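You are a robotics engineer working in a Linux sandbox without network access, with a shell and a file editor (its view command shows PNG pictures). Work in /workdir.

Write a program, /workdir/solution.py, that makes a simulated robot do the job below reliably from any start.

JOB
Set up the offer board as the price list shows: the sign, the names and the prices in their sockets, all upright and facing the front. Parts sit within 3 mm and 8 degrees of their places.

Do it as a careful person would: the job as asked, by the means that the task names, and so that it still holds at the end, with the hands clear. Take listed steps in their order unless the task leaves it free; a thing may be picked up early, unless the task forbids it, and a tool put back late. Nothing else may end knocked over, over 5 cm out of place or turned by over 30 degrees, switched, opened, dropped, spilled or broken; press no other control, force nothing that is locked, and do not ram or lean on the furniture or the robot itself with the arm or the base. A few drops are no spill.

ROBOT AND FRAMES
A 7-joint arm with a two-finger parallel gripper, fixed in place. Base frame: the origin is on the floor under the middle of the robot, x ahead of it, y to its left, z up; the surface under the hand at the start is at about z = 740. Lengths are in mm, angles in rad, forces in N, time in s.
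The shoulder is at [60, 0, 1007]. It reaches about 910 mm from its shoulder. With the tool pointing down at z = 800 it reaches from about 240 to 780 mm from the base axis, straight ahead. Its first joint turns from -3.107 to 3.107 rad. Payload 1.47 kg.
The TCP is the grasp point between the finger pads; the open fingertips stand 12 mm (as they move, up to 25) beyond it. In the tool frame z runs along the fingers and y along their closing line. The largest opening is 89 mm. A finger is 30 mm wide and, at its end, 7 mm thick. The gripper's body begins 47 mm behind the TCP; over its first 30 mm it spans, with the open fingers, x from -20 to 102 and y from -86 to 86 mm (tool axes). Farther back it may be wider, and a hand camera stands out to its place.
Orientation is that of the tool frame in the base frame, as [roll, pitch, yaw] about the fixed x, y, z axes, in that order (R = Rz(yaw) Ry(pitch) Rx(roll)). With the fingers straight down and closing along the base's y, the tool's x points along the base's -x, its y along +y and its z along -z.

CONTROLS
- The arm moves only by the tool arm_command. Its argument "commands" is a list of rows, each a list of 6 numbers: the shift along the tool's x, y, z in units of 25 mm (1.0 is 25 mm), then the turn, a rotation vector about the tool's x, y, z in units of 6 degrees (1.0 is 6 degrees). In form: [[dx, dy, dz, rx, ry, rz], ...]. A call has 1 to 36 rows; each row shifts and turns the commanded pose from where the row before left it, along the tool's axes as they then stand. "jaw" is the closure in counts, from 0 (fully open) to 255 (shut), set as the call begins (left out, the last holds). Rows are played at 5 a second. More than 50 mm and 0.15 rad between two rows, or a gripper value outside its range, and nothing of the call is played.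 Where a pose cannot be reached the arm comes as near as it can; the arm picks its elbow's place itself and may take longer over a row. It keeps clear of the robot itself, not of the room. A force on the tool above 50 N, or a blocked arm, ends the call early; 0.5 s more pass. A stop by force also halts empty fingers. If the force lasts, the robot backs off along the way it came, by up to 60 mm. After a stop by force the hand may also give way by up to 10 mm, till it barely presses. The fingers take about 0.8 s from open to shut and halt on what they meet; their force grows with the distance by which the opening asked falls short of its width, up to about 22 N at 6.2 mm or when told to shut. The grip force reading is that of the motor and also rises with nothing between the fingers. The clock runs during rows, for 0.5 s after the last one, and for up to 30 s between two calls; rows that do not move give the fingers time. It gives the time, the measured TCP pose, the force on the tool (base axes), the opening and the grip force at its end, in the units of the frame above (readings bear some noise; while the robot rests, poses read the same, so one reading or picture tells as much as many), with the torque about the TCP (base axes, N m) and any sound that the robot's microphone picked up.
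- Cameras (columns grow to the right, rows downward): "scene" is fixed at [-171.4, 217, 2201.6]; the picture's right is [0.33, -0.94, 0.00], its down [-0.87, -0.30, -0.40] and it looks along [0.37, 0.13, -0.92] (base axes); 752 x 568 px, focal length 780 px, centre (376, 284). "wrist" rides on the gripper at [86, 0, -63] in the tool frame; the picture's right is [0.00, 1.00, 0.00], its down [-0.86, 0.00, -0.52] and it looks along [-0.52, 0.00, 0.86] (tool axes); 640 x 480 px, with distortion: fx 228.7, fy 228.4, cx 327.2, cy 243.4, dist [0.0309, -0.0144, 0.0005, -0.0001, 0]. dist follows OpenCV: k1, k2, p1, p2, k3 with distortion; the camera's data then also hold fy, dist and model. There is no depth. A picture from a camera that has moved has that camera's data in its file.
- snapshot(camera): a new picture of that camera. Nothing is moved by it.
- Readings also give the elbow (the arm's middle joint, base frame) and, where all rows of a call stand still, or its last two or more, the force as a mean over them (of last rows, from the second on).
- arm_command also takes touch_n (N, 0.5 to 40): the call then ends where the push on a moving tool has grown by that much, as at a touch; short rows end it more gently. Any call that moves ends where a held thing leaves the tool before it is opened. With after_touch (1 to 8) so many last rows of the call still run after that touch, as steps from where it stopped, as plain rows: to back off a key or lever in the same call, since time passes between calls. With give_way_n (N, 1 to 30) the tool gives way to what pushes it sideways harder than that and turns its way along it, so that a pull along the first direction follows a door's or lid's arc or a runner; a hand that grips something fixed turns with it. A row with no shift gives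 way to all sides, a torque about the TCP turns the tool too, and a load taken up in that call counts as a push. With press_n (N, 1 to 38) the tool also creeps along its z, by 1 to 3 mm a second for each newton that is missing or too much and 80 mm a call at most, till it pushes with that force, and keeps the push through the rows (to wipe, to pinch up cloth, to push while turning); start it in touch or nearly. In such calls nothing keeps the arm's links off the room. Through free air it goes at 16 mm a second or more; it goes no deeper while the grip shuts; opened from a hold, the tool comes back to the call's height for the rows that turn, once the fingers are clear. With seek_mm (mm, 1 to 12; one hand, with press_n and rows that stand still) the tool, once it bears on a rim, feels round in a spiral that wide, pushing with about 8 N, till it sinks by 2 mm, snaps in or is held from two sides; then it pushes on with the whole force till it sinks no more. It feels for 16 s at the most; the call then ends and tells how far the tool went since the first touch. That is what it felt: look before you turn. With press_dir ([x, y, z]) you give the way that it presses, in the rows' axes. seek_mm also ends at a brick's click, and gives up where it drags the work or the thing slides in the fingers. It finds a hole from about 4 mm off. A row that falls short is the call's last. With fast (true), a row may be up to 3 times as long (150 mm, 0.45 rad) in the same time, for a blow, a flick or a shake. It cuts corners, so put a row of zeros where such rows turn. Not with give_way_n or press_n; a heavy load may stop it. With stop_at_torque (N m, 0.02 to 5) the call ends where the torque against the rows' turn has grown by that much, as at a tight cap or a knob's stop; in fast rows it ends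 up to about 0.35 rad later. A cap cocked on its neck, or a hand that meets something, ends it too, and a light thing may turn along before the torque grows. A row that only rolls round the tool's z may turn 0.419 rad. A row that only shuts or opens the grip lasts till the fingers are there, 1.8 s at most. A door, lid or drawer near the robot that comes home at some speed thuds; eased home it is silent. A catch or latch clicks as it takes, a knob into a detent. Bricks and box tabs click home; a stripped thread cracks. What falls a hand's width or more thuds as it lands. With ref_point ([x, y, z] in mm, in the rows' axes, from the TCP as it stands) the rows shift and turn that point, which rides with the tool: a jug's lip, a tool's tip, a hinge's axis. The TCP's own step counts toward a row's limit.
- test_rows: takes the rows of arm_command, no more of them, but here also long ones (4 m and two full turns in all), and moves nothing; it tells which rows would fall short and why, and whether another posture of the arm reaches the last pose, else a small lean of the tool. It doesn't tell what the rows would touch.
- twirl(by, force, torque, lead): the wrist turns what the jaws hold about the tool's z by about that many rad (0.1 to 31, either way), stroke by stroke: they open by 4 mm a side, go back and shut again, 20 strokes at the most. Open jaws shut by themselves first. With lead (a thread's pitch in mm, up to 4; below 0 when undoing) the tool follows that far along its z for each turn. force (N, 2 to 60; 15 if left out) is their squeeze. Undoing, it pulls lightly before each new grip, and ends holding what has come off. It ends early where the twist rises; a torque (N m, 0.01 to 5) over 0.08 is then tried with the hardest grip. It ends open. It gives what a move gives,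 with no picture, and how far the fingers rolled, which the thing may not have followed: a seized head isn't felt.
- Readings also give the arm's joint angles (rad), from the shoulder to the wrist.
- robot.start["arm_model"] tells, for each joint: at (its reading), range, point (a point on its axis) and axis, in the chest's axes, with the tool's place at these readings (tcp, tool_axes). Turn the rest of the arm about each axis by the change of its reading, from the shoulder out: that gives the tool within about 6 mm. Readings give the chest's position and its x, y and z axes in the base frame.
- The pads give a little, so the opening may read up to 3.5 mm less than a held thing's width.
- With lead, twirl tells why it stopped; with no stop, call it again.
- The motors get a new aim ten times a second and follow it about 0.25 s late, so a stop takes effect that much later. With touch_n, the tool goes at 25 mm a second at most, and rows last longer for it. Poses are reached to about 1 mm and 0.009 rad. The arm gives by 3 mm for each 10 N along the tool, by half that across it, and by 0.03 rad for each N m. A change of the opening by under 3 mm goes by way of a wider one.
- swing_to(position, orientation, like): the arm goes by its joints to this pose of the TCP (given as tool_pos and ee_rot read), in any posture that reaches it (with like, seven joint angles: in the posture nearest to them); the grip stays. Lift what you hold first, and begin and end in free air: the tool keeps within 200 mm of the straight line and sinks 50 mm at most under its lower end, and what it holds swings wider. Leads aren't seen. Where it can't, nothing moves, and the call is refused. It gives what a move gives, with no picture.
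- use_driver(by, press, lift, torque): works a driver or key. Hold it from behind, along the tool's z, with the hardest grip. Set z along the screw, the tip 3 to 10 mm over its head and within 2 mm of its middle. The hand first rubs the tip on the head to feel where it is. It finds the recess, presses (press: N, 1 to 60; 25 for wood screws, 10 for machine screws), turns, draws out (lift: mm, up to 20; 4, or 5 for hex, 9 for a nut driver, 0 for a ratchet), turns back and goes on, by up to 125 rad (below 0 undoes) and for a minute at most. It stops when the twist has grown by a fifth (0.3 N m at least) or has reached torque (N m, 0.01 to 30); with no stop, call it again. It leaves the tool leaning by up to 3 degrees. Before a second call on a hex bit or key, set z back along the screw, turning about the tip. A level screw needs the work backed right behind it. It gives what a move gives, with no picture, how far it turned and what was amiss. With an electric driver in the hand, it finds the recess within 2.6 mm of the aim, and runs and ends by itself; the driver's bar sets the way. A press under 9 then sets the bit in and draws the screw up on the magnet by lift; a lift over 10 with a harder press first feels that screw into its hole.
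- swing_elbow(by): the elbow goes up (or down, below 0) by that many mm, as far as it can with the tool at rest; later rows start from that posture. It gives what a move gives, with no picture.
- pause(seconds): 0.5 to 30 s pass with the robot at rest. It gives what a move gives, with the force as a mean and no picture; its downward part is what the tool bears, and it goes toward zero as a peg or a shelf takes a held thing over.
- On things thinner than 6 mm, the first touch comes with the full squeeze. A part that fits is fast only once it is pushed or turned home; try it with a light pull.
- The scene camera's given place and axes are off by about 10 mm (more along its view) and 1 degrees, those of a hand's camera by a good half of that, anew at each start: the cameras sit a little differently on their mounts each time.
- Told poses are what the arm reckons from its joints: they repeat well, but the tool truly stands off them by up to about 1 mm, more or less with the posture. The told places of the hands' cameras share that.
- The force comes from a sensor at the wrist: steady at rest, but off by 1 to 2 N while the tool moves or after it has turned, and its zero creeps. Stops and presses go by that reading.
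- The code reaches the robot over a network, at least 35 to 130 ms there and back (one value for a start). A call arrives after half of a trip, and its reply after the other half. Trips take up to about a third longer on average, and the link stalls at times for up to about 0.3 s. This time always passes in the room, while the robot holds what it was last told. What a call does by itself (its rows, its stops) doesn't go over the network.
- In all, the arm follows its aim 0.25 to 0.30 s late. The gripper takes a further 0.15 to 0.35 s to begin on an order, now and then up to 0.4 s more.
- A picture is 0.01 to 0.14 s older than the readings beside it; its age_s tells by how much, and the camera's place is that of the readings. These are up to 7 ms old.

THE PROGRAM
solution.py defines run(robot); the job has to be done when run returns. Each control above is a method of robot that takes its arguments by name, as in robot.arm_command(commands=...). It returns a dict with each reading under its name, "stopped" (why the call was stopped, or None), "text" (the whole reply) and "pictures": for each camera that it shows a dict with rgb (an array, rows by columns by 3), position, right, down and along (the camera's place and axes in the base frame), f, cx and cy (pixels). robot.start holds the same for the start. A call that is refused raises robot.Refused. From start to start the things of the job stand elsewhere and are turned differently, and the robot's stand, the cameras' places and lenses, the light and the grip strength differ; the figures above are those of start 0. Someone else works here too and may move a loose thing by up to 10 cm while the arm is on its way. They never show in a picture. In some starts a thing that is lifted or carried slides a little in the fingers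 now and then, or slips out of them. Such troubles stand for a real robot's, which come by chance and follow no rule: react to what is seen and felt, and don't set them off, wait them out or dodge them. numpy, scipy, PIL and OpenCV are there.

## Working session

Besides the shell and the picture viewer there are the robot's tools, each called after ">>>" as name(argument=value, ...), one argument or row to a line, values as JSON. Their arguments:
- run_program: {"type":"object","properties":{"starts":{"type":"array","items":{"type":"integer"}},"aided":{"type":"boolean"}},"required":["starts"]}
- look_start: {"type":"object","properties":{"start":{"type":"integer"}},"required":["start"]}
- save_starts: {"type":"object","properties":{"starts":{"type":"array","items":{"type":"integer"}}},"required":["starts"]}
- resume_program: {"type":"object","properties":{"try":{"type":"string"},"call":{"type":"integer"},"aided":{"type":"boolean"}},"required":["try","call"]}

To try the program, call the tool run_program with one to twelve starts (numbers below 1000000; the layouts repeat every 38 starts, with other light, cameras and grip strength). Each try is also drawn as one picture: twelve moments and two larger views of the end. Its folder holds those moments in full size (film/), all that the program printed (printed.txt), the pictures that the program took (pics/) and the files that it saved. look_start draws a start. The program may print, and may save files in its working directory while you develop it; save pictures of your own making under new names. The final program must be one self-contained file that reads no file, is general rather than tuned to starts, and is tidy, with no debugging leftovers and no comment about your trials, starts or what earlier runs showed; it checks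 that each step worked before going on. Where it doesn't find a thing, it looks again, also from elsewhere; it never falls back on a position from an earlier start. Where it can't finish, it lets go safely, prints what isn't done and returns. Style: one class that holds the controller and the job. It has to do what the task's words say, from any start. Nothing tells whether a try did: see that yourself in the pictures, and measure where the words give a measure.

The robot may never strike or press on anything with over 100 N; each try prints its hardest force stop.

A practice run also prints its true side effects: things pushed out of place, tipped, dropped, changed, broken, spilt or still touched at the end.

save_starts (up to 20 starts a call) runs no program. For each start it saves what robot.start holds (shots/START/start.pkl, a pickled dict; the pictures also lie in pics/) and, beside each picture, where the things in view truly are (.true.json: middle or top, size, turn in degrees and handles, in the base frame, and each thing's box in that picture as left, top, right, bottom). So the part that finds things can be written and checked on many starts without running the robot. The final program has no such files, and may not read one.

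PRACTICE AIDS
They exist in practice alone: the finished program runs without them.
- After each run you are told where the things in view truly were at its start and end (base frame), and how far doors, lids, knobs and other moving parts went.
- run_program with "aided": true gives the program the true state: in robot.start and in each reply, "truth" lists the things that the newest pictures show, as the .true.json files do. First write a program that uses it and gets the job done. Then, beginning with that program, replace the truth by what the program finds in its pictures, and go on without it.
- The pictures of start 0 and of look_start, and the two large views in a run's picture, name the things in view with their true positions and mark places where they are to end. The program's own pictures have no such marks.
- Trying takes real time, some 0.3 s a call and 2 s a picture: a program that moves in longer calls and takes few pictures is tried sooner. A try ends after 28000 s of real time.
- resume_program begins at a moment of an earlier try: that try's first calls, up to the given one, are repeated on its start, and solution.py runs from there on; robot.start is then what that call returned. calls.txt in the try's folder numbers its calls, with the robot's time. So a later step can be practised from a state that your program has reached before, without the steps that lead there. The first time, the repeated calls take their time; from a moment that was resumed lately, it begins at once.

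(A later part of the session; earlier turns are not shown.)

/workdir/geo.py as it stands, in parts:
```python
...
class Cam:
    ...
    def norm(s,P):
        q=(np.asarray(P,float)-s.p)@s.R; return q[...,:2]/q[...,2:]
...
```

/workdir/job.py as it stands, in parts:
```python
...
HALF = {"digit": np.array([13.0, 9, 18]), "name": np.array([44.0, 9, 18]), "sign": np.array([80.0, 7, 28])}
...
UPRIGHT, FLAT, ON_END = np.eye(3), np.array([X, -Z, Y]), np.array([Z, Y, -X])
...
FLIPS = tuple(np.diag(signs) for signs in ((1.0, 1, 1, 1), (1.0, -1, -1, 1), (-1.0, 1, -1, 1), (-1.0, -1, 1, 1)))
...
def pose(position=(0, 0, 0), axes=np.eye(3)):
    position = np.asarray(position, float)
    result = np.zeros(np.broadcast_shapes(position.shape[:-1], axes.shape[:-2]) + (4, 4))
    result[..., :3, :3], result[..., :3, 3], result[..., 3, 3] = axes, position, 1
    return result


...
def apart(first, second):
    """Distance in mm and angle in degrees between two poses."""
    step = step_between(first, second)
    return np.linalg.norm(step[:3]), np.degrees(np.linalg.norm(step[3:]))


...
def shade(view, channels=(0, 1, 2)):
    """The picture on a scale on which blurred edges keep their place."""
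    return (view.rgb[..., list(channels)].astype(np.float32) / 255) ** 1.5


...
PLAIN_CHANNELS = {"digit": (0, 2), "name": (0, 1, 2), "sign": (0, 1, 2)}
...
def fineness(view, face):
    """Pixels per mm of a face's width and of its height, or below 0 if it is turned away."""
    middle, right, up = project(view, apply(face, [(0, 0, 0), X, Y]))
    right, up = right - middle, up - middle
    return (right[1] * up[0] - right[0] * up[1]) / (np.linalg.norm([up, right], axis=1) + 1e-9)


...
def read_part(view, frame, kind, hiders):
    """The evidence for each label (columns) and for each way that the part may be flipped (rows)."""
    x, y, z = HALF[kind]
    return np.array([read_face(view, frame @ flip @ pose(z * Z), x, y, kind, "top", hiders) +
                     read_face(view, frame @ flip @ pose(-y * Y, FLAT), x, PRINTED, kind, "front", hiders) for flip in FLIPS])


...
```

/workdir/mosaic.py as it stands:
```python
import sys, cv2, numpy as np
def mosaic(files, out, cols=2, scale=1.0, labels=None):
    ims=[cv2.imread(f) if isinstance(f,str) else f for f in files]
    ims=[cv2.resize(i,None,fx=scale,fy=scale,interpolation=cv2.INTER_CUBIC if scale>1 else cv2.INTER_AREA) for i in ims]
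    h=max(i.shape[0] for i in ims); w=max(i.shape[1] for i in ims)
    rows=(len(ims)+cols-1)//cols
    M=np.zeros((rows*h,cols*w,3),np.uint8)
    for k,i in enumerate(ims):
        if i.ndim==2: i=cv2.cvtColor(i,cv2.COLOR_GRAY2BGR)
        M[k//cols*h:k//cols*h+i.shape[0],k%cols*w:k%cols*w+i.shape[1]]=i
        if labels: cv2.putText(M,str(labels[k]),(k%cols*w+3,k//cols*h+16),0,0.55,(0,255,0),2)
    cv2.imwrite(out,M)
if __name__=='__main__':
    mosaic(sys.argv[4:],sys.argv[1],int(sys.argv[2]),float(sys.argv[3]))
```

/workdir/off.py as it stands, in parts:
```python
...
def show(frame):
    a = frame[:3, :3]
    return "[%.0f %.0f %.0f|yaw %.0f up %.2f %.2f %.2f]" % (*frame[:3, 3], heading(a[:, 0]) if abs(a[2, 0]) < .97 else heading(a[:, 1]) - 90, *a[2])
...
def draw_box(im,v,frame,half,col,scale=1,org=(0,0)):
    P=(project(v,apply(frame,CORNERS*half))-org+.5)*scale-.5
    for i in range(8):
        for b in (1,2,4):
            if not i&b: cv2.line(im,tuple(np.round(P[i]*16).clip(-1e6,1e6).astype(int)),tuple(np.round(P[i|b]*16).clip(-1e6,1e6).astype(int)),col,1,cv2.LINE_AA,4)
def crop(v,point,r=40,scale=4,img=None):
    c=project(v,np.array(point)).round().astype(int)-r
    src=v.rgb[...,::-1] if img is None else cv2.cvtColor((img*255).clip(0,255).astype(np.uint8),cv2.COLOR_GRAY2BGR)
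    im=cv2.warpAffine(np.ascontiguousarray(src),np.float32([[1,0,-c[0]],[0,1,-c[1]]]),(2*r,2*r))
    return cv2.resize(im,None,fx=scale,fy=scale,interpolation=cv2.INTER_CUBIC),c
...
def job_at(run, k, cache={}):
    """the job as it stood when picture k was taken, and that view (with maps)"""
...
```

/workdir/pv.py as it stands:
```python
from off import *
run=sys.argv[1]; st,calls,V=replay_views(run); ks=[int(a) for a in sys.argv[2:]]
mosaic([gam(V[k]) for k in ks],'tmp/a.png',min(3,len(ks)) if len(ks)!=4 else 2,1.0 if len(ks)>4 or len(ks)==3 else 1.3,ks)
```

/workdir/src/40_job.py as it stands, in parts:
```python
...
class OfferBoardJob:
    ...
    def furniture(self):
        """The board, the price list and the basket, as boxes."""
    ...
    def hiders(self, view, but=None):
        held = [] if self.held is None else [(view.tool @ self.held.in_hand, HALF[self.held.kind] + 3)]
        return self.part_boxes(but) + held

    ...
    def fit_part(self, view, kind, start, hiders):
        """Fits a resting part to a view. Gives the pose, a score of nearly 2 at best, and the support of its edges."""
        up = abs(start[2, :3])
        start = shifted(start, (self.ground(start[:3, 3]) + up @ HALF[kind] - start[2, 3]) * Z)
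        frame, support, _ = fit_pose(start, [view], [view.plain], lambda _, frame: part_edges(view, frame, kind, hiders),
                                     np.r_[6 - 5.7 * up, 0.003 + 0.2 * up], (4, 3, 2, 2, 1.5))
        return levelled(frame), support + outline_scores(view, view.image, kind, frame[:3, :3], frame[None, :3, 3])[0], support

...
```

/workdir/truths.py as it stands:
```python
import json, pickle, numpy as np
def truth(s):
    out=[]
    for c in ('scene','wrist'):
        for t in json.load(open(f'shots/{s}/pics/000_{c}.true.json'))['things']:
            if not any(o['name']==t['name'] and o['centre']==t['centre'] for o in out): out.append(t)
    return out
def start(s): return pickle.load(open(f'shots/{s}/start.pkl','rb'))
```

```bash
cd /workdir && sed -n 180,282p runs/021_start50/log.txt | cut -c1-150; sed -n 377,425p runs/021_start50/log.txt | cut -c1-150
```

```text
serve 4 None [265 539 775|yaw 135 up -0.00 0.01 -1.00]
-- picture 54 call 225 t 411.4
  board 0.92 342 [ 0.5  0.6 -0.1 -0.1  0.1 -0. ]
  shows None 1.0 30
move [232 572 808|yaw -45 up 0.64 -0.01 -0.77] open 36 to None [224 414 785|yaw -247 up 1.00 0.00 0.00] grip [ 46.6   0.  -33. ]
picked 17.9 18.0
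-- picture 55 call 233 t 428.9
  board 0.82 170 [-0.6 -0.1  0.   0.   0.1 -0. ]
  hold 0.84 [ 1.8  0.  -0.4] 0.7
  lowered -0.2 [ 0.7 -0.3]
examine name [224 415 784|yaw -247 up 1.00 -0.00 -0.00] 1
-- picture 56 call 242 t 449.2
  board 0.79 154 [ 0.4 -0.2 -0.  -0.   0.  -0.1]
examine name [224 414 785|yaw -67 up -1.00 -0.00 -0.00] 2
-- picture 57 call 245 t 452.3
  board 0.83 242 [ 0.6  0.1  0.4  0.  -0.  -0.1]
examine name [224 414 785|yaw -68 up -1.00 -0.00 -0.00] 3
-- picture 58 call 248 t 456.1
  board 0.7 149 [-0.1  2.4 -1.  -0.2  0.1 -0.1]
  gone name None [224 414 785|yaw -68 up -1.00 -0.00 -0.00]
-- picture 59 call 251 t 463.1
  board 0.94 257 [ 0.8  0.4  0.5  0.1 -0.2  0. ]
-- picture 60 call 254 t 467.3
  board 0.98 361 [ 0.1 -0.3  0.1 -0.  -0.   0.1]
-- picture 61 call 257 t 474.1
  board 0.81 267 [ 0.3  1.2 -0.  -0.1 -0.  -0.2]
-- picture 62 call 260 t 479.4
  board 0.81 206 [-0.3  0.4  0.9  0.1  0.   0. ]
-- picture 63 call 263 t 483.8
  board 0.91 225 [-0.1  0.9  0.2  0.2 -0.1  0. ]
  pinpoint name [234 414 785|yaw -2 up -0.96 -0.25 -0.09] 0.35 -0.13
-- picture 64 call 266 t 490.8
-- picture 65 call 269 t 495.4
-- picture 66 call 272 t 499.6
-- picture 67 call 275 t 505.4
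  board 0.93 41 [-9.3  2.4 -0.8 -0.2 -0.   0.9]
-- picture 68 call 278 t 510.1
-- picture 69 call 281 t 514.4
  pinpoint name [377 -591 786|yaw -70 up 0.85 -0.09 0.52] 0.15 -0.11
-- picture 70 call 284 t 523.7
  board 0.5 318 [ 2.2 -3.   0.2 -0.   0.  -1. ]
  board searched [ 9.5 -3.4  0.4  0.1  0.1 -0.9]
  new name None [223 414 785|yaw -67 up -1.00 -0.00 -0.00] 1.59 379
examine name [223 414 785|yaw -67 up -1.00 -0.00 -0.00] 1
-- picture 71 call 287 t 528.1
  board 0.79 243 [-0.2  0.6  0.6  0.2  0.1 -0. ]
  gone name None [223 414 785|yaw -67 up -1.00 -0.00 -0.00]
-- picture 72 call 290 t 533.8
  board 0.92 223 [-0.2  0.4 -0.1 -0.  -0.   0. ]
  new name None [224 415 785|yaw -67 up -1.00 -0.00 0.00] 1.68 281
examine name [224 415 785|yaw -67 up -1.00 -0.00 0.00] 1
-- picture 73 call 293 t 538.6
  board 0.8 134 [-0.   0.7  0.   0.2 -0.  -0.4]
  gone name None [224 415 785|yaw -67 up -1.00 -0.00 0.00]
-- picture 74 call 296 t 543.0
-- picture 75 call 299 t 549.0
  board 0.87 187 [ 0.5  1.1 -0.   0.2 -0.  -0. ]
-- picture 76 call 304 t 560.4
  board 0.86 278 [ 0.5  0.1  0.5  0.1  0.1 -0. ]
-- picture 77 call 307 t 566.0
  board 0.86 225 [ 0.1 -0.3  0.3 -0.1  0.   0. ]
  pinpoint name [223 415 784|yaw -67 up 1.00 -0.00 0.00] 0.87 -0.01
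examine name [223 415 784|yaw -67 up -1.00 -0.00 -0.00] 1
-- picture 78 call 310 t 572.8
  board 0.78 251 [ 0.2  0.5  0.5  0.2  0.1 -0.1]
  gone name None [223 415 784|yaw -67 up -1.00 -0.00 -0.00]
-- picture 79 call 313 t 579.0
-- picture 80 call 316 t 583.5
-- picture 81 call 319 t 587.9
-- picture 82 call 322 t 591.6
-- picture 83 call 325 t 594.5
  pinpoint name [629 -658 775|yaw -45 up 0.87 -0.49 -0.00] 0.17 0.22
-- picture 84 call 328 t 600.7
-- picture 85 call 331 t 606.0
-- picture 86 call 334 t 608.9
  pinpoint name [639 -577 785|yaw -134 up 0.96 -0.03 -0.29] 0.18 -0.0
-- picture 87 call 337 t 614.6
-- picture 88 call 340 t 619.0
-- picture 89 call 343 t 622.3
-- picture 90 call 346 t 625.0
  pinpoint name [311 -760 798|yaw 45 up 1.00 0.06 -0.00] 0.21 -0.03
-- picture 91 call 349 t 630.1
-- picture 92 call 352 t 634.8
-- picture 93 call 355 t 637.7
  pinpoint name [407 -675 782|yaw 104 up -0.95 0.12 0.28] 0.12 -0.07
-- picture 94 call 358 t 647.7
  board 0.9 348 [-0.5 -0.1 -0.3  0.1  0.1  0. ]
-- picture 95 call 361 t 652.1
  board 0.94 389 [ 0.1  0.3 -0.2  0.1  0.   0. ]
  new name None [221 413 785|yaw -229 up -1.00 -0.00 0.00] 1.06 386
examine name [221 413 785|yaw -229 up -1.00 -0.00 0.00] 1
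-- picture 96 call 364 t 656.5
  board 0.89 214 [ 0.4  0.6 -0.1  0.1 -0.  -0. ]
  gone name None [221 413 785|yaw -229 up -1.00 -0.00 0.00]
-- picture 97 call 367 t 660.8
  board 0.94 278 [ 0.3  0.   0.1  0.1 -0.1 -0. ]
NOT FOUND     ~~~~~~~~~~^^^^^^^^
  File "solution.py", line 1848, in serve
    part = self.find(SOCKETS[socket][0], self.wanted[socket])
  File "solution.py", line 1457, in find
    raise LookupError("it was not found where the fingers can take it")
LookupError: it was not found where the fingers can take it

serve 8 SOY SAUCE [136 714 763|yaw -166 up -0.00 0.00 1.00]
-- picture 121 call 510 t 933.7
move [121 710 785|yaw 14 up 0.00 -0.00 -1.00] open 36 to 8  grip [16.  0. 22.]
picked 17.9 18.0
TEST DROP [  0.1   1.6 -43.8]
MISHAP test drop [362 576 894|yaw 136 up 0.00 -0.00 -1.00] 
-- picture 122 call 524 t 958.8
  board 0.87 409 [ 0.6  0.1 -0.3  0.1  0.   0. ]
  new name None [224 415 785|yaw -65 up -1.00 -0.00 0.00] 1.55 389
-- picture 123 call 527 t 963.2
  board 0.92 427 [ 0.3  0.1 -0.3 -0.   0.  -0.1]
-- picture 124 call 530 t 966.8
  board 0.84 395 [-0.6  0.   0.2  0.  -0.1  0.1]
-- picture 125 call 533 t 970.3
  board 0.85 435 [ 0.2 -0.1 -0.1  0.  -0.   0. ]
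  pinpoint name [346 579 828|yaw 135 up -0.00 0.94 -0.34] 0.96 0.29
serve 8 SOY SAUCE [346 579 828|yaw -45 up 0.00 0.94 0.34]
LOOSEN 11
PUSH [66. -0.  0.] [300 624 849|yaw -45 up 0.00 0.00 -1.00]
  pushed to 64.5800125708637
-- picture 126 call 543 t 1000.6
  board 0.87 405 [-0.1  0.1 -0.6  0.   0.   0. ]
  gone name None [224 415 785|yaw -65 up -1.00 -0.00 0.00]
-- picture 127 call 546 t 1004.1
  board 0.86 411 [ 0.3  0.  -0.6 -0.1  0.1 -0. ]
-- picture 128 call 549 t 1008.7
  board 0.79 285 [-0.6 -0.2 -0.3 -0.   0.  -0. ]
-- picture 129 call 552 t 1014.7
  board 0.86 440 [ 0.2  0.3 -0.1  0.1  0.   0.1]
  pinpoint name [346 579 828|yaw 135 up 0.00 -0.94 0.34] 0.96 0.23
serve 8 SOY SAUCE [346 579 828|yaw -45 up -0.00 0.94 0.34]
LOOSEN 11
PUSH [66.  0.  0.] [302 623 848|yaw 45 up 0.00 0.00 -1.00]
  pushed to 64.77261030012909
-- picture 130 call 562 t 1039.6
  board 0.86 421 [-0.  -0.  -0.2  0.1  0.1  0. ]
  new name None [223 414 785|yaw -61 up 1.00 -0.00 0.00] 1.35 389
-- picture 131 call 565 t 1043.8
  board 0.89 374 [ 0.3  0.  -0.1  0.1  0.  -0.1]
-- picture 132 call 568 t 1051.0
  board 0.79 274 [-0.5 -0.4 -0.3 -0.   0.   0. ]
-- picture 133 call 571 t 1057.0
  board 0.87 437 [ 0.3  0.3 -0.3  0.  -0.   0.1]
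  pinpoint name [346 579 828|yaw 135 up 0.00 0.94 -0.34] 0.96 0.22
serve 8 SOY SAUCE [346 579 828|yaw -45 up -0.00 0.94 0.34]
LOOSEN 11
PUSH [66.  0.  0.] [301 624 848|yaw 135 up 0.00 0.00 -1.00]
  pushed to 64.86799645513555
-- picture 134 call 581 t 1083.9
```

```bash
cd /workdir && python pv.py 021_start50 56 57 58 71 123 125
```

```text
(no output)
```

View /workdir/tmp/a.png

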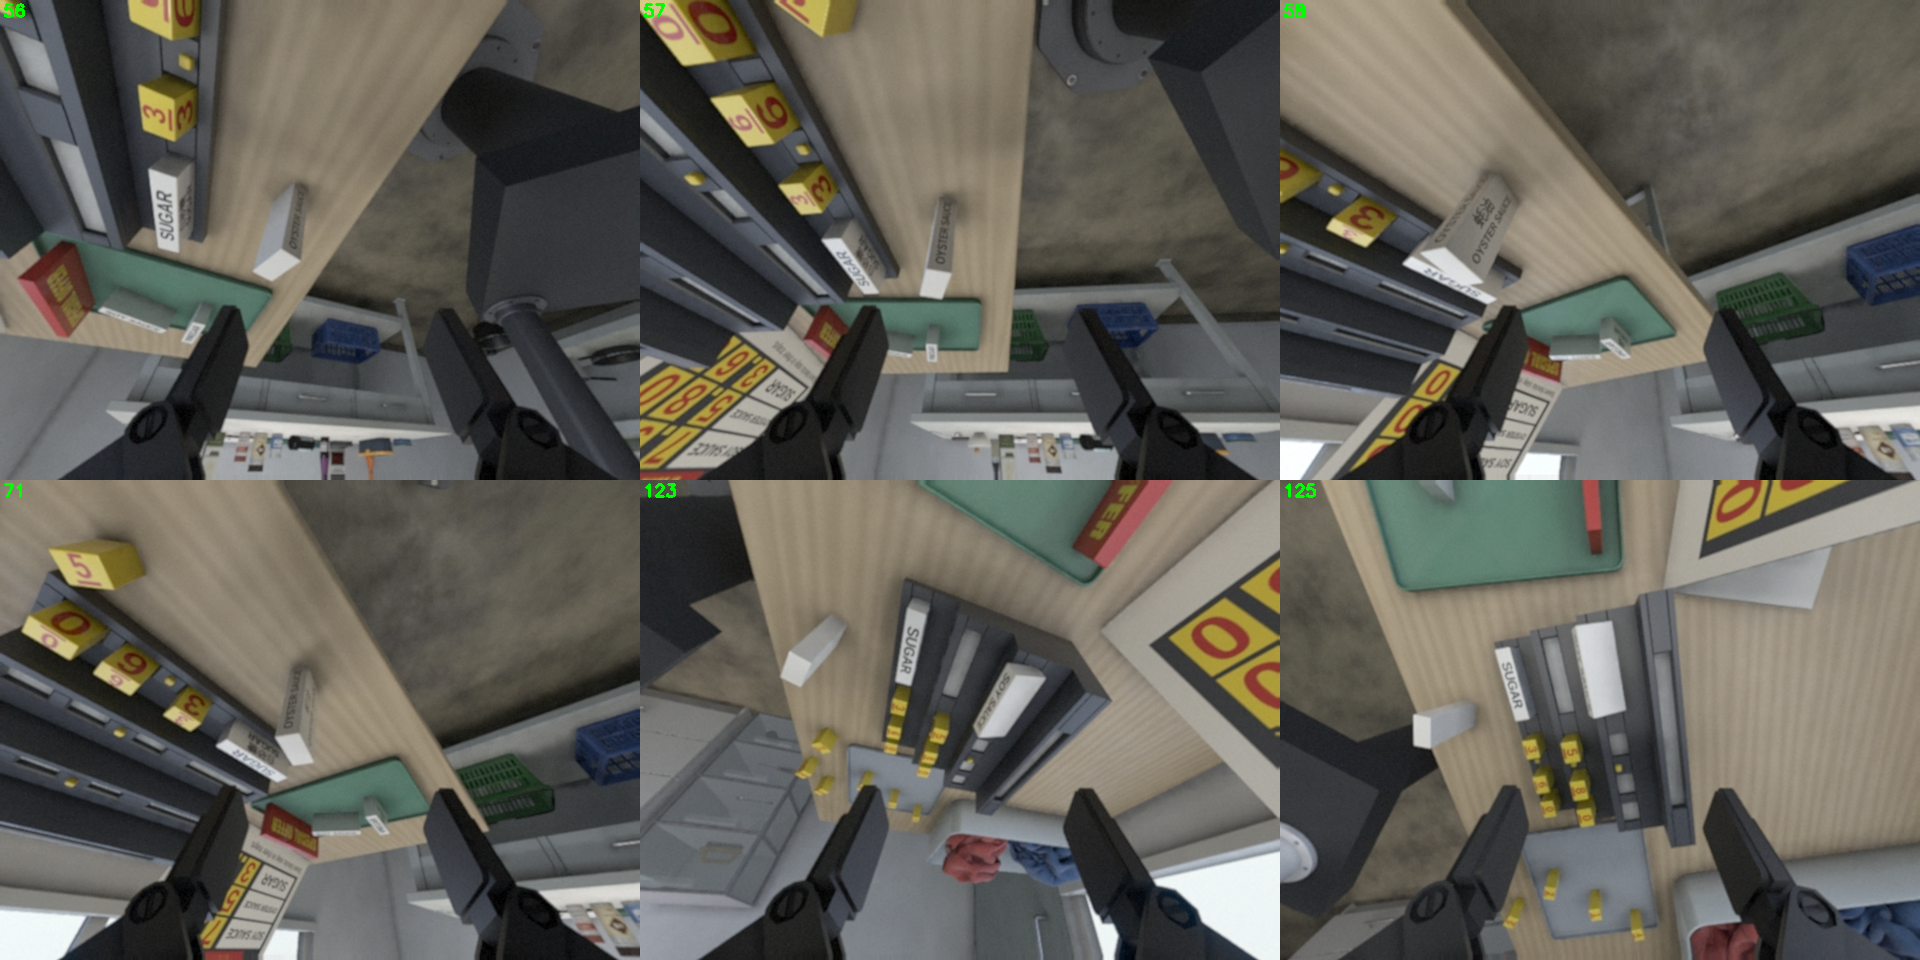

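```bash
cd /workdir && cat > t49.py <<'EOF'
from off import *
run='021_start50'
ims=[]
for k in (56,57,58,70,71,72,73,75,76,77,78,96,123,125):
    J,v=job_at(run,k); kind='name'
    v.image = cv2.GaussianBlur(np.dstack([getattr(v.maps, kind), v.maps.bright]), (0, 0), 1.0); v.plain = shade(v, PLAIN_CHANNELS[kind])
    J0,_=job_at(run,57); p=[p for p in J0.parts if p.kind=='name' and p.label is None and abs(p.pose[2,0])>.9][0]
    hid=J.furniture()+[b for b in J.hiders(v) if apart(b[0],p.pose)[0]>20]
    f,s,sup=J.fit_part(v,kind,p.pose,hid)
    votes=read_part(v,f,kind,hid)
    x,y,z=HALF[kind]
    print(k,show(f),round(s,2),round(sup,2),'dist',round(np.linalg.norm((f-v.pose)[:3,3])),'best',np.unravel_index(votes.argmax(),votes.shape),votes.max().round(2), [ (fineness(v,f@fl@pose(z*Z)).round(2).tolist(), fineness(v,f@fl@pose(-y*Y,FLAT)).round(2).tolist()) for fl in FLIPS[[0,3][0]:1]])
    print('    ',votes.round(2).tolist())
    im,c=crop(v,f[:3,3],70,3); draw_box(im,v,f,HALF[kind],(0,0,255),3,c); ims.append(im)
mosaic(ims,'tmp/a.png',5,1.0,[56,57,58,70,71,72,73,75,76,77,78,96,123,125])
EOF
python t49.py
```

```text
56 [224 414 785|yaw -67 up -1.00 -0.00 -0.00] 1.63 0.84 dist 202 best (np.int64(0), np.int64(1)) 0.23 [([0.67, 1.02], [-0.52, -0.62])]
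     [[0.09, 0.23, -0.11, 0.01], [-0.02, -0.02, -0.02, -0.02], [0.0, 0.0, 0.0, 0.0], [0.05, 0.02, -0.15, -0.03]]
57 [224 414 785|yaw -68 up -1.00 -0.00 -0.00] 1.65 0.86 dist 202 best (np.int64(0), np.int64(1)) 0.48 [([0.82, 1.21], [-0.2, -0.2])]
     [[0.14, 0.48, -0.05, 0.06], [0.0, 0.0, 0.0, 0.0], [0.0, 0.0, 0.0, 0.0], [0.1, 0.09, -0.06, 0.05]]
58 [223 414 785|yaw -66 up -1.00 0.00 -0.00] 1.3 0.69 dist 200 best (np.int64(0), np.int64(1)) 0.56 [([0.67, 0.79], [0.9, 1.18])]
     [[0.28, 0.56, -0.02, 0.11], [0.0, 0.0, 0.0, 0.0], [-0.09, -0.06, -0.07, -0.09], [0.03, 0.01, -0.15, -0.05]]
70 [223 414 785|yaw -67 up -1.00 -0.00 -0.00] 1.68 0.91 dist 379 best (np.int64(0), np.int64(1)) 0.04 [([0.55, 0.75], [-0.33, -0.34])]
     [[0.03, 0.04, -0.05, 0.02], [0.0, 0.0, 0.0, 0.0], [0.0, 0.0, 0.0, 0.0], [0.04, 0.02, -0.05, -0.0]]
71 [223 414 785|yaw -67 up -1.00 -0.00 -0.00] 1.51 0.76 dist 201 best (np.int64(0), np.int64(1)) 0.26 [([0.72, 1.1], [0.35, 0.41])]
     [[0.1, 0.26, -0.07, 0.04], [0.0, 0.0, 0.0, 0.0], [0.0, 0.0, 0.0, 0.0], [0.08, 0.05, -0.08, 0.01]]
72 [224 415 785|yaw -67 up -1.00 -0.00 0.00] 1.64 0.83 dist 281 best (np.int64(0), np.int64(0)) 0.0 [([0.05, 0.81], [-0.04, -0.34])]
     [[0.0, 0.0, 0.0, 0.0], [0.0, 0.0, 0.0, 0.0], [0.0, 0.0, 0.0, 0.0], [0.0, 0.0, 0.0, 0.0]]
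73 [223 414 785|yaw -67 up -1.00 -0.00 -0.00] 1.51 0.74 dist 200 best (np.int64(0), np.int64(1)) 0.45 [([0.8, 1.4], [0.37, 0.45])]
     [[0.14, 0.45, -0.03, 0.06], [0.0, 0.0, 0.0, 0.0], [-0.0, -0.01, -0.01, -0.01], [0.1, 0.09, -0.06, 0.04]]
75 [223 415 785|yaw -67 up -1.00 0.00 0.00] 1.63 0.84 dist 180 best (np.int64(0), np.int64(1)) 0.37 [([-0.7, -1.08], [0.59, 1.05])]
     [[0.22, 0.37, 0.15, 0.17], [-0.09, -0.07, -0.22, -0.15], [-0.2, -0.16, -0.29, -0.25], [0.0, 0.0, 0.0, 0.0]]
76 [224 414 785|yaw -67 up -1.00 -0.00 -0.00] 1.66 0.89 dist 231 best (np.int64(0), np.int64(1)) 0.25 [([0.76, 1.03], [-0.27, -0.23])]
     [[0.09, 0.25, -0.08, 0.03], [0.0, 0.0, 0.0, 0.0], [0.0, 0.0, 0.0, 0.0], [0.06, 0.04, -0.1, 0.0]]
77 [223 415 785|yaw -67 up -1.00 -0.00 -0.00] 1.71 0.94 dist 215 best (np.int64(0), np.int64(0)) 0.0 [([-0.04, -0.13], [-0.39, -1.06])]
     [[0.0, 0.0, 0.0, 0.0], [-0.09, -0.09, -0.11, -0.11], [0.0, 0.0, 0.0, 0.0], [-0.1, -0.09, -0.11, -0.11]]
78 [223 414 785|yaw -67 up -1.00 -0.00 -0.00] 1.52 0.77 dist 202 best (np.int64(0), np.int64(1)) 0.33 [([0.72, 1.09], [0.35, 0.41])]
     [[0.13, 0.33, -0.05, 0.05], [0.0, 0.0, 0.0, 0.0], [0.0, 0.0, 0.0, 0.0], [0.1, 0.08, -0.06, 0.04]]
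96 [224 416 785|yaw -68 up -1.00 -0.00 0.00] 1.35 0.72 dist 202 best (np.int64(0), np.int64(0)) 0.0 [([-0.77, -1.08], [-0.15, -0.16])]
     [[0.0, 0.0, 0.0, 0.0], [-0.08, -0.09, -0.21, -0.15], [-0.12, -0.1, -0.22, -0.17], [0.0, 0.0, 0.0, 0.0]]
123 [224 415 785|yaw -67 up -1.00 0.00 0.00] 1.64 0.83 dist 302 best (np.int64(0), np.int64(0)) 0.0 [([-0.62, -1.07], [-0.28, -0.31])]
     [[0.0, 0.0, 0.0, 0.0], [-0.04, -0.04, -0.14, -0.08], [-0.06, -0.05, -0.15, -0.11], [0.0, 0.0, 0.0, 0.0]]
125 [224 415 785|yaw -67 up -1.00 -0.00 -0.00] 1.58 0.76 dist 354 best (np.int64(2), np.int64(0)) 0.0 [([-0.34, -0.48], [-0.54, -0.69])]
     [[0.0, 0.0, 0.0, 0.0], [-0.03, -0.03, -0.04, -0.04], [0.0, 0.0, -0.0, -0.0], [-0.03, -0.03, -0.04, -0.04]]
```

View /workdir/tmp/a.png

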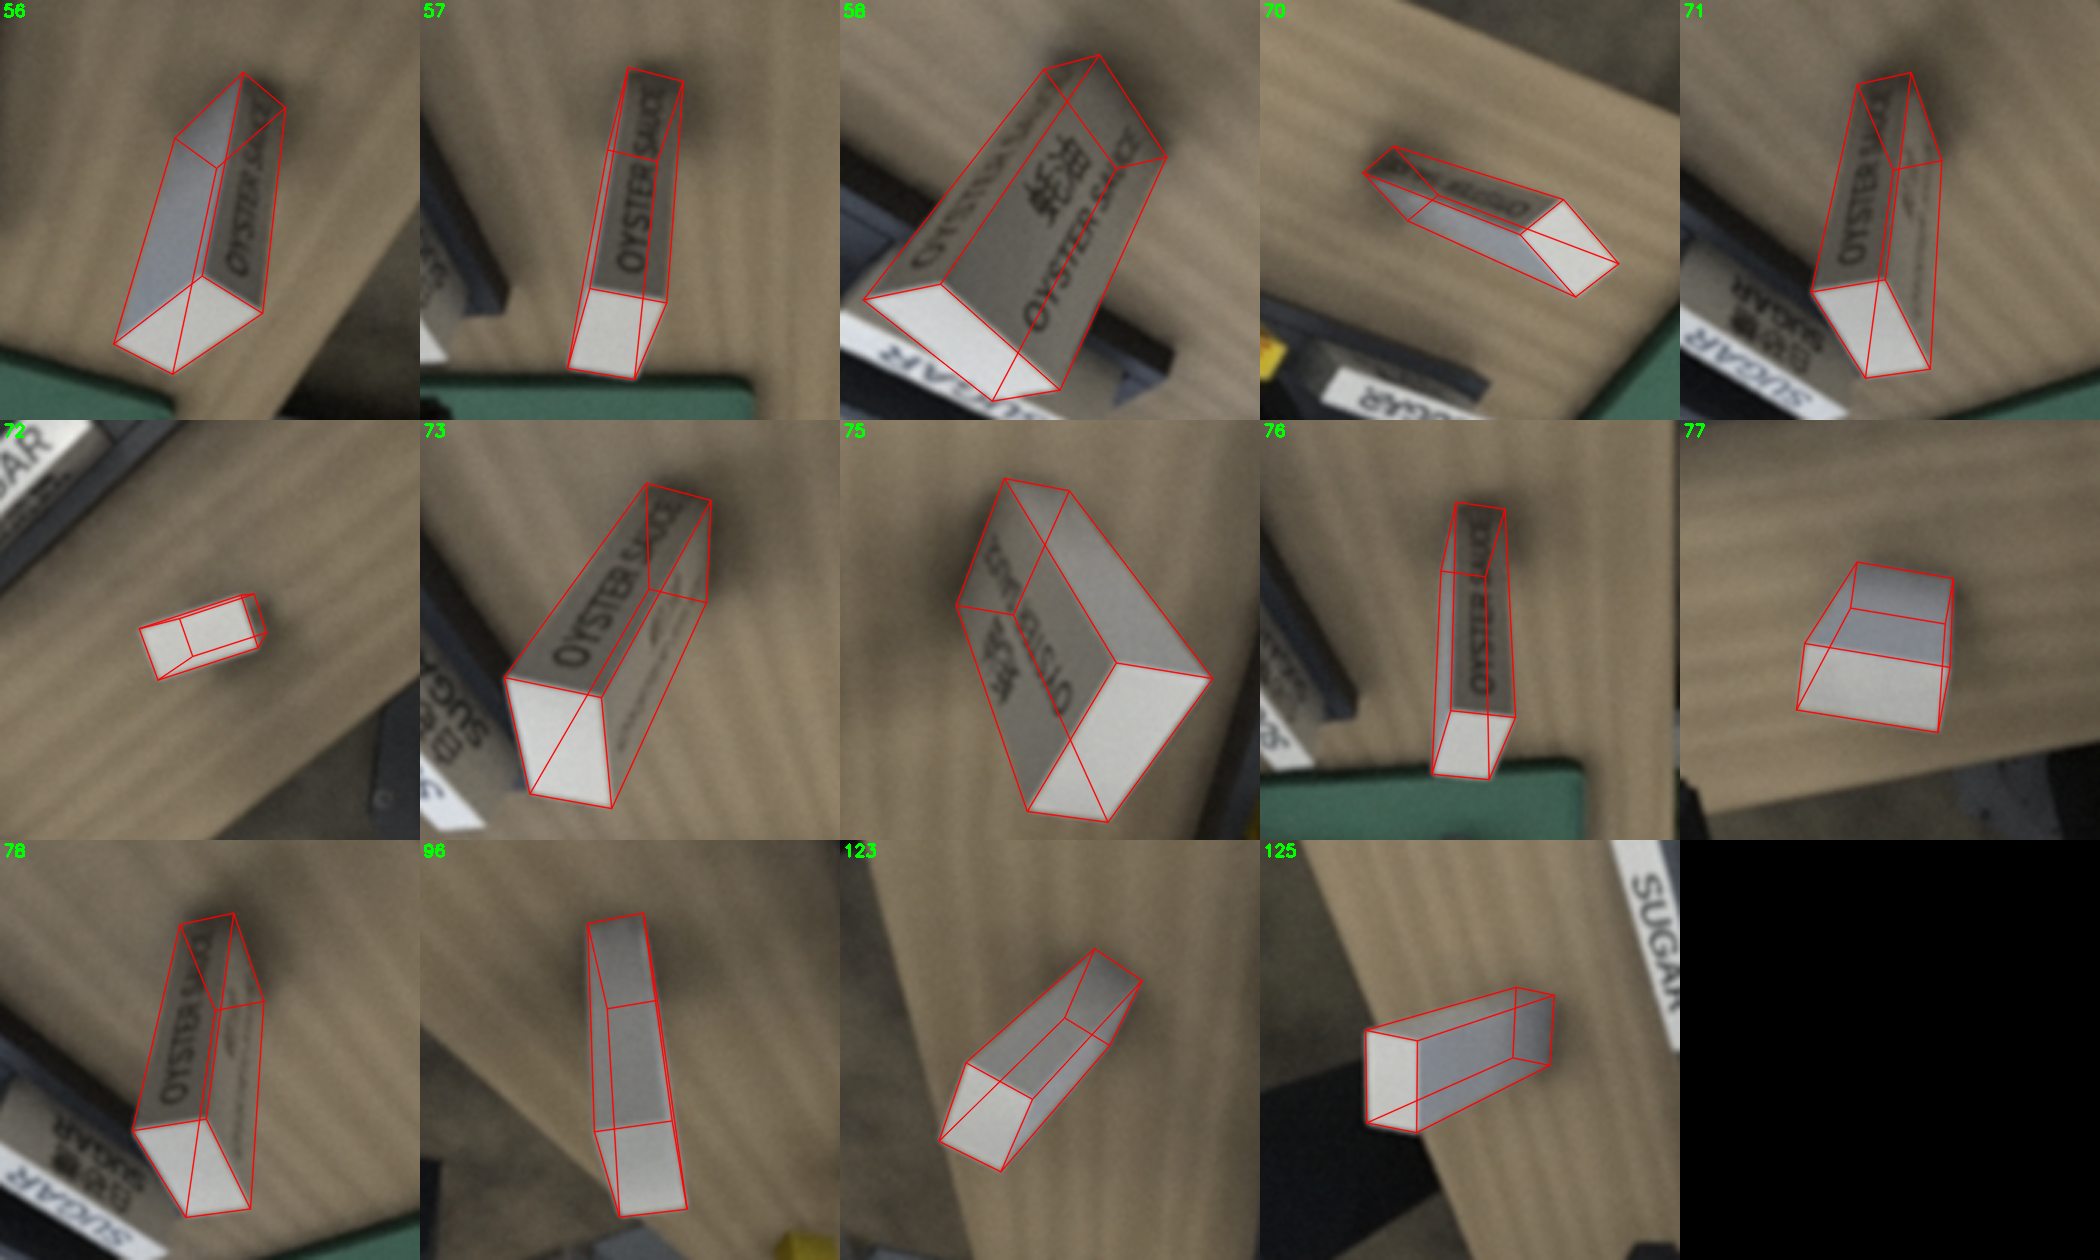

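```bash
cd /workdir && cat src/10_geo.py src/20_img.py
```

```text
# ---------------------------------------------------------------- geometry

def turn(axis, degrees):
    return Rotation.from_rotvec(np.multiply.outer(np.radians(degrees), axis)).as_matrix()


def pose(position=(0, 0, 0), axes=np.eye(3)):
    position = np.asarray(position, float)
    result = np.zeros(np.broadcast_shapes(position.shape[:-1], axes.shape[:-2]) + (4, 4))
    result[..., :3, :3], result[..., :3, 3], result[..., 3, 3] = axes, position, 1
    return result


def level_pose(x, y, z, yaw):
    return pose((x, y, z), turn(Z, yaw))


def tool_axes(yaw, tilt):
    """Fingers down and the camera's side towards yaw; tilt raises that side."""
    return turn(Z, yaw) @ np.diag([1.0, -1, -1]) @ turn(Y, tilt)


def apply(frame, points):
    return np.asarray(points, float) @ frame[:3, :3].T + frame[:3, 3]


def shifted(frame, shift):
    return pose(frame[..., :3, 3] + shift, frame[..., :3, :3])


def nudged(frame, step):
    """The frame after a shift and a turn (a rotation vector), both in its own axes."""
    return frame @ pose(step[:3], Rotation.from_rotvec(step[3:6]).as_matrix())


def step_between(start, end):
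    relative = np.linalg.inv(start) @ end
    return np.r_[relative[:3, 3], Rotation.from_matrix(relative[:3, :3]).as_rotvec()]


def apart(first, second):
    """Distance in mm and angle in degrees between two poses."""
    step = step_between(first, second)
    return np.linalg.norm(step[:3]), np.degrees(np.linalg.norm(step[3:]))


def differences(frames, frame):
    """How unlike a pose each of several is: a degree counts about as much as a millimetre."""
    return np.linalg.norm((frames - frame)[:, :3, 3], axis=1) + 40 * np.linalg.norm((frames - frame)[:, :3, :3], axis=(1, 2))


def heading(vector):
    return np.degrees(np.arctan2(vector[..., 1], vector[..., 0]))


def polar(radius, azimuth, z):
    return radius * turn(Z, azimuth) @ X + (*SHOULDER[:2], z)


def levelled(frame):
    """The frame turned the least way that stands one of its axes upright."""
    axis = abs(frame[2, :3]).argmax()
    up = frame[:3, axis] * np.sign(frame[2, axis])
    return pose(frame[:3, 3], turn(unit(np.cross(up, Z)), np.degrees(np.arccos(min(up[2], 1)))) @ frame[:3, :3])


def unit(vectors):
    return vectors / (np.linalg.norm(vectors, axis=-1, keepdims=True) + 1e-9)


def ramp(values, low, high):
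    return np.clip((values - low) / (high - low), 0, 1)


def grid(*axes):
    return np.stack(np.meshgrid(*axes, indexing="ij"), -1).reshape(-1, len(axes)).astype(float)


def box(frame, low, high):
    """A box as (pose of its middle, half sizes), from two corners in the given frame."""
    low, high = np.array(low, float), np.array(high, float)
    return frame @ pose((low + high) / 2), abs(high - low) / 2


def box_distance(points, frame, half):
    outside = abs((points - frame[:3, 3]) @ frame[:3, :3]) - half
    return np.linalg.norm(np.maximum(outside, 0), axis=-1) + np.minimum(outside.max(-1), 0)


def box_gaps(frames, halves, others, other_halves):
    """The gap between each box and each of the others, as seen along their faces' normals; below 0 they overlap."""
    axes = np.swapaxes(frames[..., None, :3, :3], -1, -2) @ others[:, :3, :3]
    way = others[:, :3, 3] - frames[..., None, :3, 3]
    own = abs(way[..., None, :] @ frames[..., None, :3, :3])[..., 0, :] - (abs(axes) @ other_halves[..., None])[..., 0]
    theirs = abs(way[..., None, :] @ others[:, :3, :3])[..., 0, :] - (halves[:, None, None] @ abs(axes))[..., 0, :]
    return np.maximum((own - halves[:, None]).max(-1), (theirs - other_halves).max(-1))


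def clearance(tools, carried, obstacles):
    """For each pose of the tool, the least gap between the boxes that it carries and the obstacles."""
    middle = tools[:, :3, 3].mean(0)
    reach = np.linalg.norm(tools[:, :3, 3] - middle, axis=1).max() + 230
    near = [(frame, half) for frame, half in obstacles if box_distance(middle, frame, half) < reach]
    if not near:
        return np.full(len(tools), 50.0)
    frames, halves = map(np.array, zip(*carried))
    return box_gaps(tools[:, None] @ frames, halves, *map(np.array, zip(*near))).min((1, 2))


def screened(points, eye, boxes, margin=0.0):
    """Which points the boxes hide from the eye."""
    hidden = np.zeros(len(points), bool)
    for frame, half in boxes:
        start = (points - frame[:3, 3]) @ frame[:3, :3]
        way = (eye - points) @ frame[:3, :3] + 1e-9
        first, second = (-half - margin - start) / way, (half + margin - start) / way
        enter, leave = np.minimum(first, second).max(1), np.maximum(first, second).min(1)
        hidden |= (enter < leave) & (leave > 0) & (enter < 1)
    return hidden


def board_boxes(board):
    return [box(board, (-BOARD_HALF_WIDTH, front, 0), (BOARD_HALF_WIDTH, back, top)) for front, back, top in STEPS]


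def peg_boxes(board):
    return [(board @ pose(peg), np.full(3, 3.5)) for peg in PEGS]


def fingertip(opening):
    """How far the fingertips stand beyond the TCP: the fingers swing on links 55 mm long."""
    return np.sqrt(55.0 ** 2 - (opening / 2 - 9) ** 2) - 30


def hand_boxes(opening, tool=np.eye(4)):
    """The fingers (first six), then their links, the gripper's body and the camera."""
    tip, inner = fingertip(opening), opening / 2
    finger = (((-15, 0, -13), (15, 7, 0)), ((-15, 0, -38), (15, 13, -13)), ((-15, 0, -52), (15, 19, -38)),
              ((-12, 0, -62), (12, 34, -50)), ((-7, 0, -92), (7, 51 - opening / 9, -60)))
    boxes = [box(tool, (low[0], side * (inner + low[1]), tip + low[2]), (high[0], side * (inner + high[1]), tip + high[2]))
             for low, high in finger for side in (-1, 1)]
    body = (((-26, -51, -90), (28, 51, -47)), ((-38, -49, -150), (38, 49, -90)), ((-40, -55, -185), (40, 40, -150)),
            ((-56, -18, -126), (-26, 18, -80)), ((38, -6, -130), (85, 6, -85)), ((70, -16, -108), (112, 16, -64)))
    return boxes + [box(tool, low, high) for low, high in body]


# ---------------------------------------------------------------- pictures

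def make_view(picture, tool, opening):
    """An undistorted picture with its camera and the hand's pose."""
    lens = np.array([[picture["f"], 0, picture["cx"]], [0, picture.get("fy", picture["f"]), picture["cy"]], [0, 0, 1]])
    size = picture["rgb"].shape[1::-1]
    columns, rows = cv2.initUndistortRectifyMap(lens, np.array(picture["dist"], float), None, lens, size, cv2.CV_32F)
    rgb = cv2.remap(picture["rgb"], columns, rows, cv2.INTER_CUBIC, borderMode=cv2.BORDER_REPLICATE)
    framed = (columns > 2) & (columns < size[0] - 3) & (rows > 2) & (rows < size[1] - 3)
    axes = Rotation.from_matrix(np.array([picture["right"], picture["down"], picture["along"]]).T).as_matrix()
    told = pose(picture["position"], axes)
    return Record(rgb=rgb, lens=lens, framed=framed, valid=framed, told=told, pose=told, tool=tool, opening=opening)


def tints(rgb):
    """Brightness, redness and blueness, as logarithms."""
    logs = np.log(rgb.astype(np.float32) + 4)
    return np.stack([logs[..., 1], logs[..., 0] - logs[..., 1], logs[..., 2] - logs[..., 1]], -1)


def wood_tint(view, known=None):
    """The tint of the table's wood: of the brighter brown pixels, or of those that are like the known tint."""
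    pixels = tints(cv2.blur(view.rgb, (3, 3))[::4, ::4]).reshape(-1, 3)
    light, red, blue = pixels.T
    if known is None:
        brown = pixels[(abs(red - 0.08) < 0.16) & (abs(blue + 0.22) < 0.18) & (red - blue > 0.08) & (light > 3.8)]
        return np.median(brown[brown[:, 0] >= np.median(brown[:, 0])], 0)
    alike = light[(np.hypot(red - known[1], blue - known[2]) < 0.06) & (abs(light - known[0]) < 0.5)]
    return np.r_[np.percentile(alike, 65), known[1:]] if len(alike) > 800 else known


def colours(view, wood):
    """How far each pixel belongs to each of the colours of the job, from 0 to 1."""
    light, red, blue = np.moveaxis(tints(cv2.GaussianBlur(view.rgb, (0, 0), 0.7)) - np.float32(wood), 2, 0)
    lit = ramp(light + np.maximum(red, 0), -1.1, -0.8)
    grey = ramp(blue - red, 0.08, 0.18) * ramp(red, -0.36, -0.28) * ramp(blue, 0.5, 0.4) * ramp(light, -0.65, -0.45)
    maps = Record(light=light, grey=grey, white=grey * ramp(light, 0.15, 0.4),
                  yellow=ramp(-blue, 0.12, 0.4) * ramp(red, 0.5, 0.3) * lit,
                  red=ramp(red, 0.2, 0.45) * lit,
                  green=ramp(-red, 0.26, 0.36) * ramp(blue, 0.3, 0.18) * lit,
                  blue=ramp(blue, 0.4, 0.55),
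                  wood=ramp(np.hypot(red, blue), 0.16, 0.09) * ramp(light, -0.65, -0.45))
    maps.glare = ramp(light + red, 0.35, 0.55) * ramp(blue - red, 0.1, 0.02)
    maps.digit = maps.sign = np.minimum(maps.yellow + maps.red + maps.glare, 1)
    maps.name, maps.bright = 0.4 * grey + 0.6 * maps.white, light + red
    return maps


def project(view, points):
    local = (points - view.pose[:3, 3]) @ view.pose[:3, :3]
    return local[..., :2] / np.maximum(local[..., 2:], 1e-3) * np.diag(view.lens)[:2] + view.lens[:2, 2]


def on_level(view, pixels, z):
    """Where the rays through the pixels meet the height z."""
    rays = np.c_[(np.reshape(pixels, (-1, 2)) - view.lens[:2, 2]) / np.diag(view.lens)[:2], np.ones(np.size(pixels) // 2)]
    rays = rays @ view.pose[:3, :3].T
    return view.pose[:3, 3] + rays * ((z - view.pose[2, 3]) / np.minimum(rays[:, 2], -1e-3))[:, None]


def sample(image, pixels, method=cv2.INTER_LINEAR):
    """The image's values at a list or a table of pixels; 0 outside it."""
    if not pixels.size:
        return np.zeros(pixels.shape[:-1] + image.shape[2:], np.float32)
    table = np.clip(pixels, -1e4, 1e4).astype(np.float32).reshape(len(pixels), -1, 2)
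    values = cv2.remap(np.asarray(image, np.float32), table, None, method)
    return values.reshape(pixels.shape[:-1] + image.shape[2:])


def in_sight(view, points):
    return sample(view.valid, project(view, points)) > 0.99


def cover(view, boxes, margin=0.0):
    """The mask of the pixels that the boxes fill."""
    mask = np.zeros(view.rgb.shape[:2], np.uint8)
    for frame, half in boxes:
        corners = apply(frame, CORNERS * (half + margin))
        depth = (corners - view.pose[:3, 3]) @ view.pose[:3, 2]
        if (depth > 5).all():
            cv2.fillConvexPoly(mask, cv2.convexHull(np.clip(project(view, corners), -2e4, 2e4).round().astype(np.int32)), 1)
    return mask > 0


def sweep(layers, groups, score, middle, reach, spacing, yaws):
    """Slides and turns groups of points over maps of the table and returns the best (score, x, y, yaw).

    layers(points) gives the maps' values at a table of points. Each group is a list of points in the
    thing's frame; score gets, for each group, the mean of the values under its points.
    """
    pad = int(max(np.hypot(g[:, 0], g[:, 1]).max() for g in groups) / spacing) + 2
    count = 2 * int(reach / spacing) + 1
    steps = (np.arange(count + 2 * pad) - pad - count // 2) * spacing
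    plane = np.stack(np.meshgrid(middle[0] + steps, middle[1] + steps, [middle[2]], indexing="ij"), -1)[:, :, 0]
    maps = {z: layers(plane + z * Z) for z in {z for g in groups for z in g[:, 2]}}
    best = (-np.inf, 0, 0, 0)
    for yaw in yaws:
        means = []
        for group in groups:
            cells = np.round(group @ turn(Z, yaw).T[:, :2] / spacing).astype(int) + pad
            total = np.zeros_like(maps[group[0, 2]][:count, :count])
            for (i, j), z in zip(cells, group[:, 2]):
                total += maps[z][i:i + count, j:j + count]
            means.append(total / len(group))
        scores = score(*means)
        i, j = np.unravel_index(scores.argmax(), scores.shape)
        best = max(best, (scores[i, j], *plane[i + pad, j + pad, :2], yaw))
    return best


def outline(half_x, half_y, z, spacing):
    """Points round a level rectangle."""
    return np.array(
        [(x, side * half_y, z) for side in (-1, 1) for x in np.arange(-half_x + spacing / 2, half_x, spacing)] +
        [(side * half_x, y, z) for side in (-1, 1) for y in np.arange(-half_y + spacing / 2, half_y, spacing)], float)


def match_edges(view, image, edges, reach):
    """Looks across a model's edges for the picture's edges, up to reach pixels away.

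    edges holds points, their edge's direction, the way outward and the sign of the change of brightness
    that way (0 for either). Gives for each point the offset in pixels, the contrast, and how the offset
    changes as the point moves.
    """
    pixels = project(view, edges.points)
    along = unit(project(view, edges.points + 0.1 * edges.along) - pixels)
    across = along[:, ::-1] * (-1, 1)
    across *= np.sign(np.sum(across * (project(view, edges.points + 0.1 * edges.outward) - pixels), 1))[:, None]
    offsets = np.arange(-reach - 1, reach + 1.01, 0.25)
    line = pixels[:, None] + offsets[:, None] * across[:, None]
    profile = sum(sample(image, line + side * along[:, None], cv2.INTER_CUBIC) for side in (-1, 0, 1)) / 3
    change = profile[:, 6:] - profile[:, :-6]
    offsets = offsets[3:-3]
    strength = np.sqrt((change ** 2).mean(2)) * (change.mean(2) * edges.sign[:, None] >= 0)
    peaks = (strength[:, 1:-1] >= strength[:, :-2]) & (strength[:, 1:-1] > strength[:, 2:])
    ranking = strength[:, 1:-1] * peaks * (1 - 0.6 * (offsets[1:-1] / reach) ** 2)
    rows, index = np.arange(len(pixels)), ranking.argmax(1) + 1
    before, peak, after = (strength[rows, index + k] for k in (-1, 0, 1))
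    offset = offsets[index] + 0.125 * np.clip((before - after) / (before - 2 * peak + after - 1e-9), -1, 1)
    contrast = peak / (profile[rows, index + 3].mean(1) + 0.03) * (ranking.max(1) > 0)
    slope = np.stack([np.sum((project(view, edges.points + 0.1 * axis) - pixels) * across, 1) for axis in (X, Y, Z)], 1) * 10
    return offset, contrast, slope


def edge_weights(offset, contrast, reach):
    return ramp(contrast, 0.06, 0.25) / (1 + (offset / max(0.5, reach / 2.5)) ** 2)


def edge_support(offset, contrast):
    return ramp(contrast, 0.05, 0.14) * ramp(abs(offset), 1.2, 0.6)


def twist_slopes(slope, points, frame):
    """From slopes by a point's shift to slopes by a step of the frame that carries the points."""
    return np.c_[slope @ frame[:3, :3], np.cross(points - frame[:3, 3], slope) @ frame[:3, :3]]


def placed_edges(frame, points, along, outward, sign, keep):
    axes = frame[:3, :3].T
    return Record(points=apply(frame, points[keep]), along=along[keep] @ axes, outward=outward[keep] @ axes, sign=sign[keep])


def shade(view, channels=(0, 1, 2)):
    """The picture on a scale on which blurred edges keep their place."""
    return (view.rgb[..., list(channels)].astype(np.float32) / 255) ** 1.5


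def fit_pose(start, views, images, edges_of, spread, reaches):
    """Fits a thing's pose to the edges in the views. spread tells how far it may be from start, along and
    about its own axes. Gives the pose, the mean support of its edges and their number."""
    frame, stiffness = start, np.diag((0.5 / np.asarray(spread, float)) ** 2)
    for reach in reaches:
        normal, gradient, supports = stiffness.copy(), stiffness @ step_between(frame, start), []
        for view, image in zip(views, images):
            edges = edges_of(view, frame)
            offset, contrast, slope = match_edges(view, image, edges, reach)
            rows, weights = twist_slopes(slope, edges.points, frame), edge_weights(offset, contrast, reach)
            normal += rows.T @ (rows * weights[:, None])
            gradient += rows.T @ (offset * weights)
            supports.append(edge_support(offset, contrast))
        frame = nudged(frame, np.linalg.solve(normal, gradient))
    supports = np.concatenate(supports)
    return frame, supports.sum() / max(len(supports), 1), len(supports)
```

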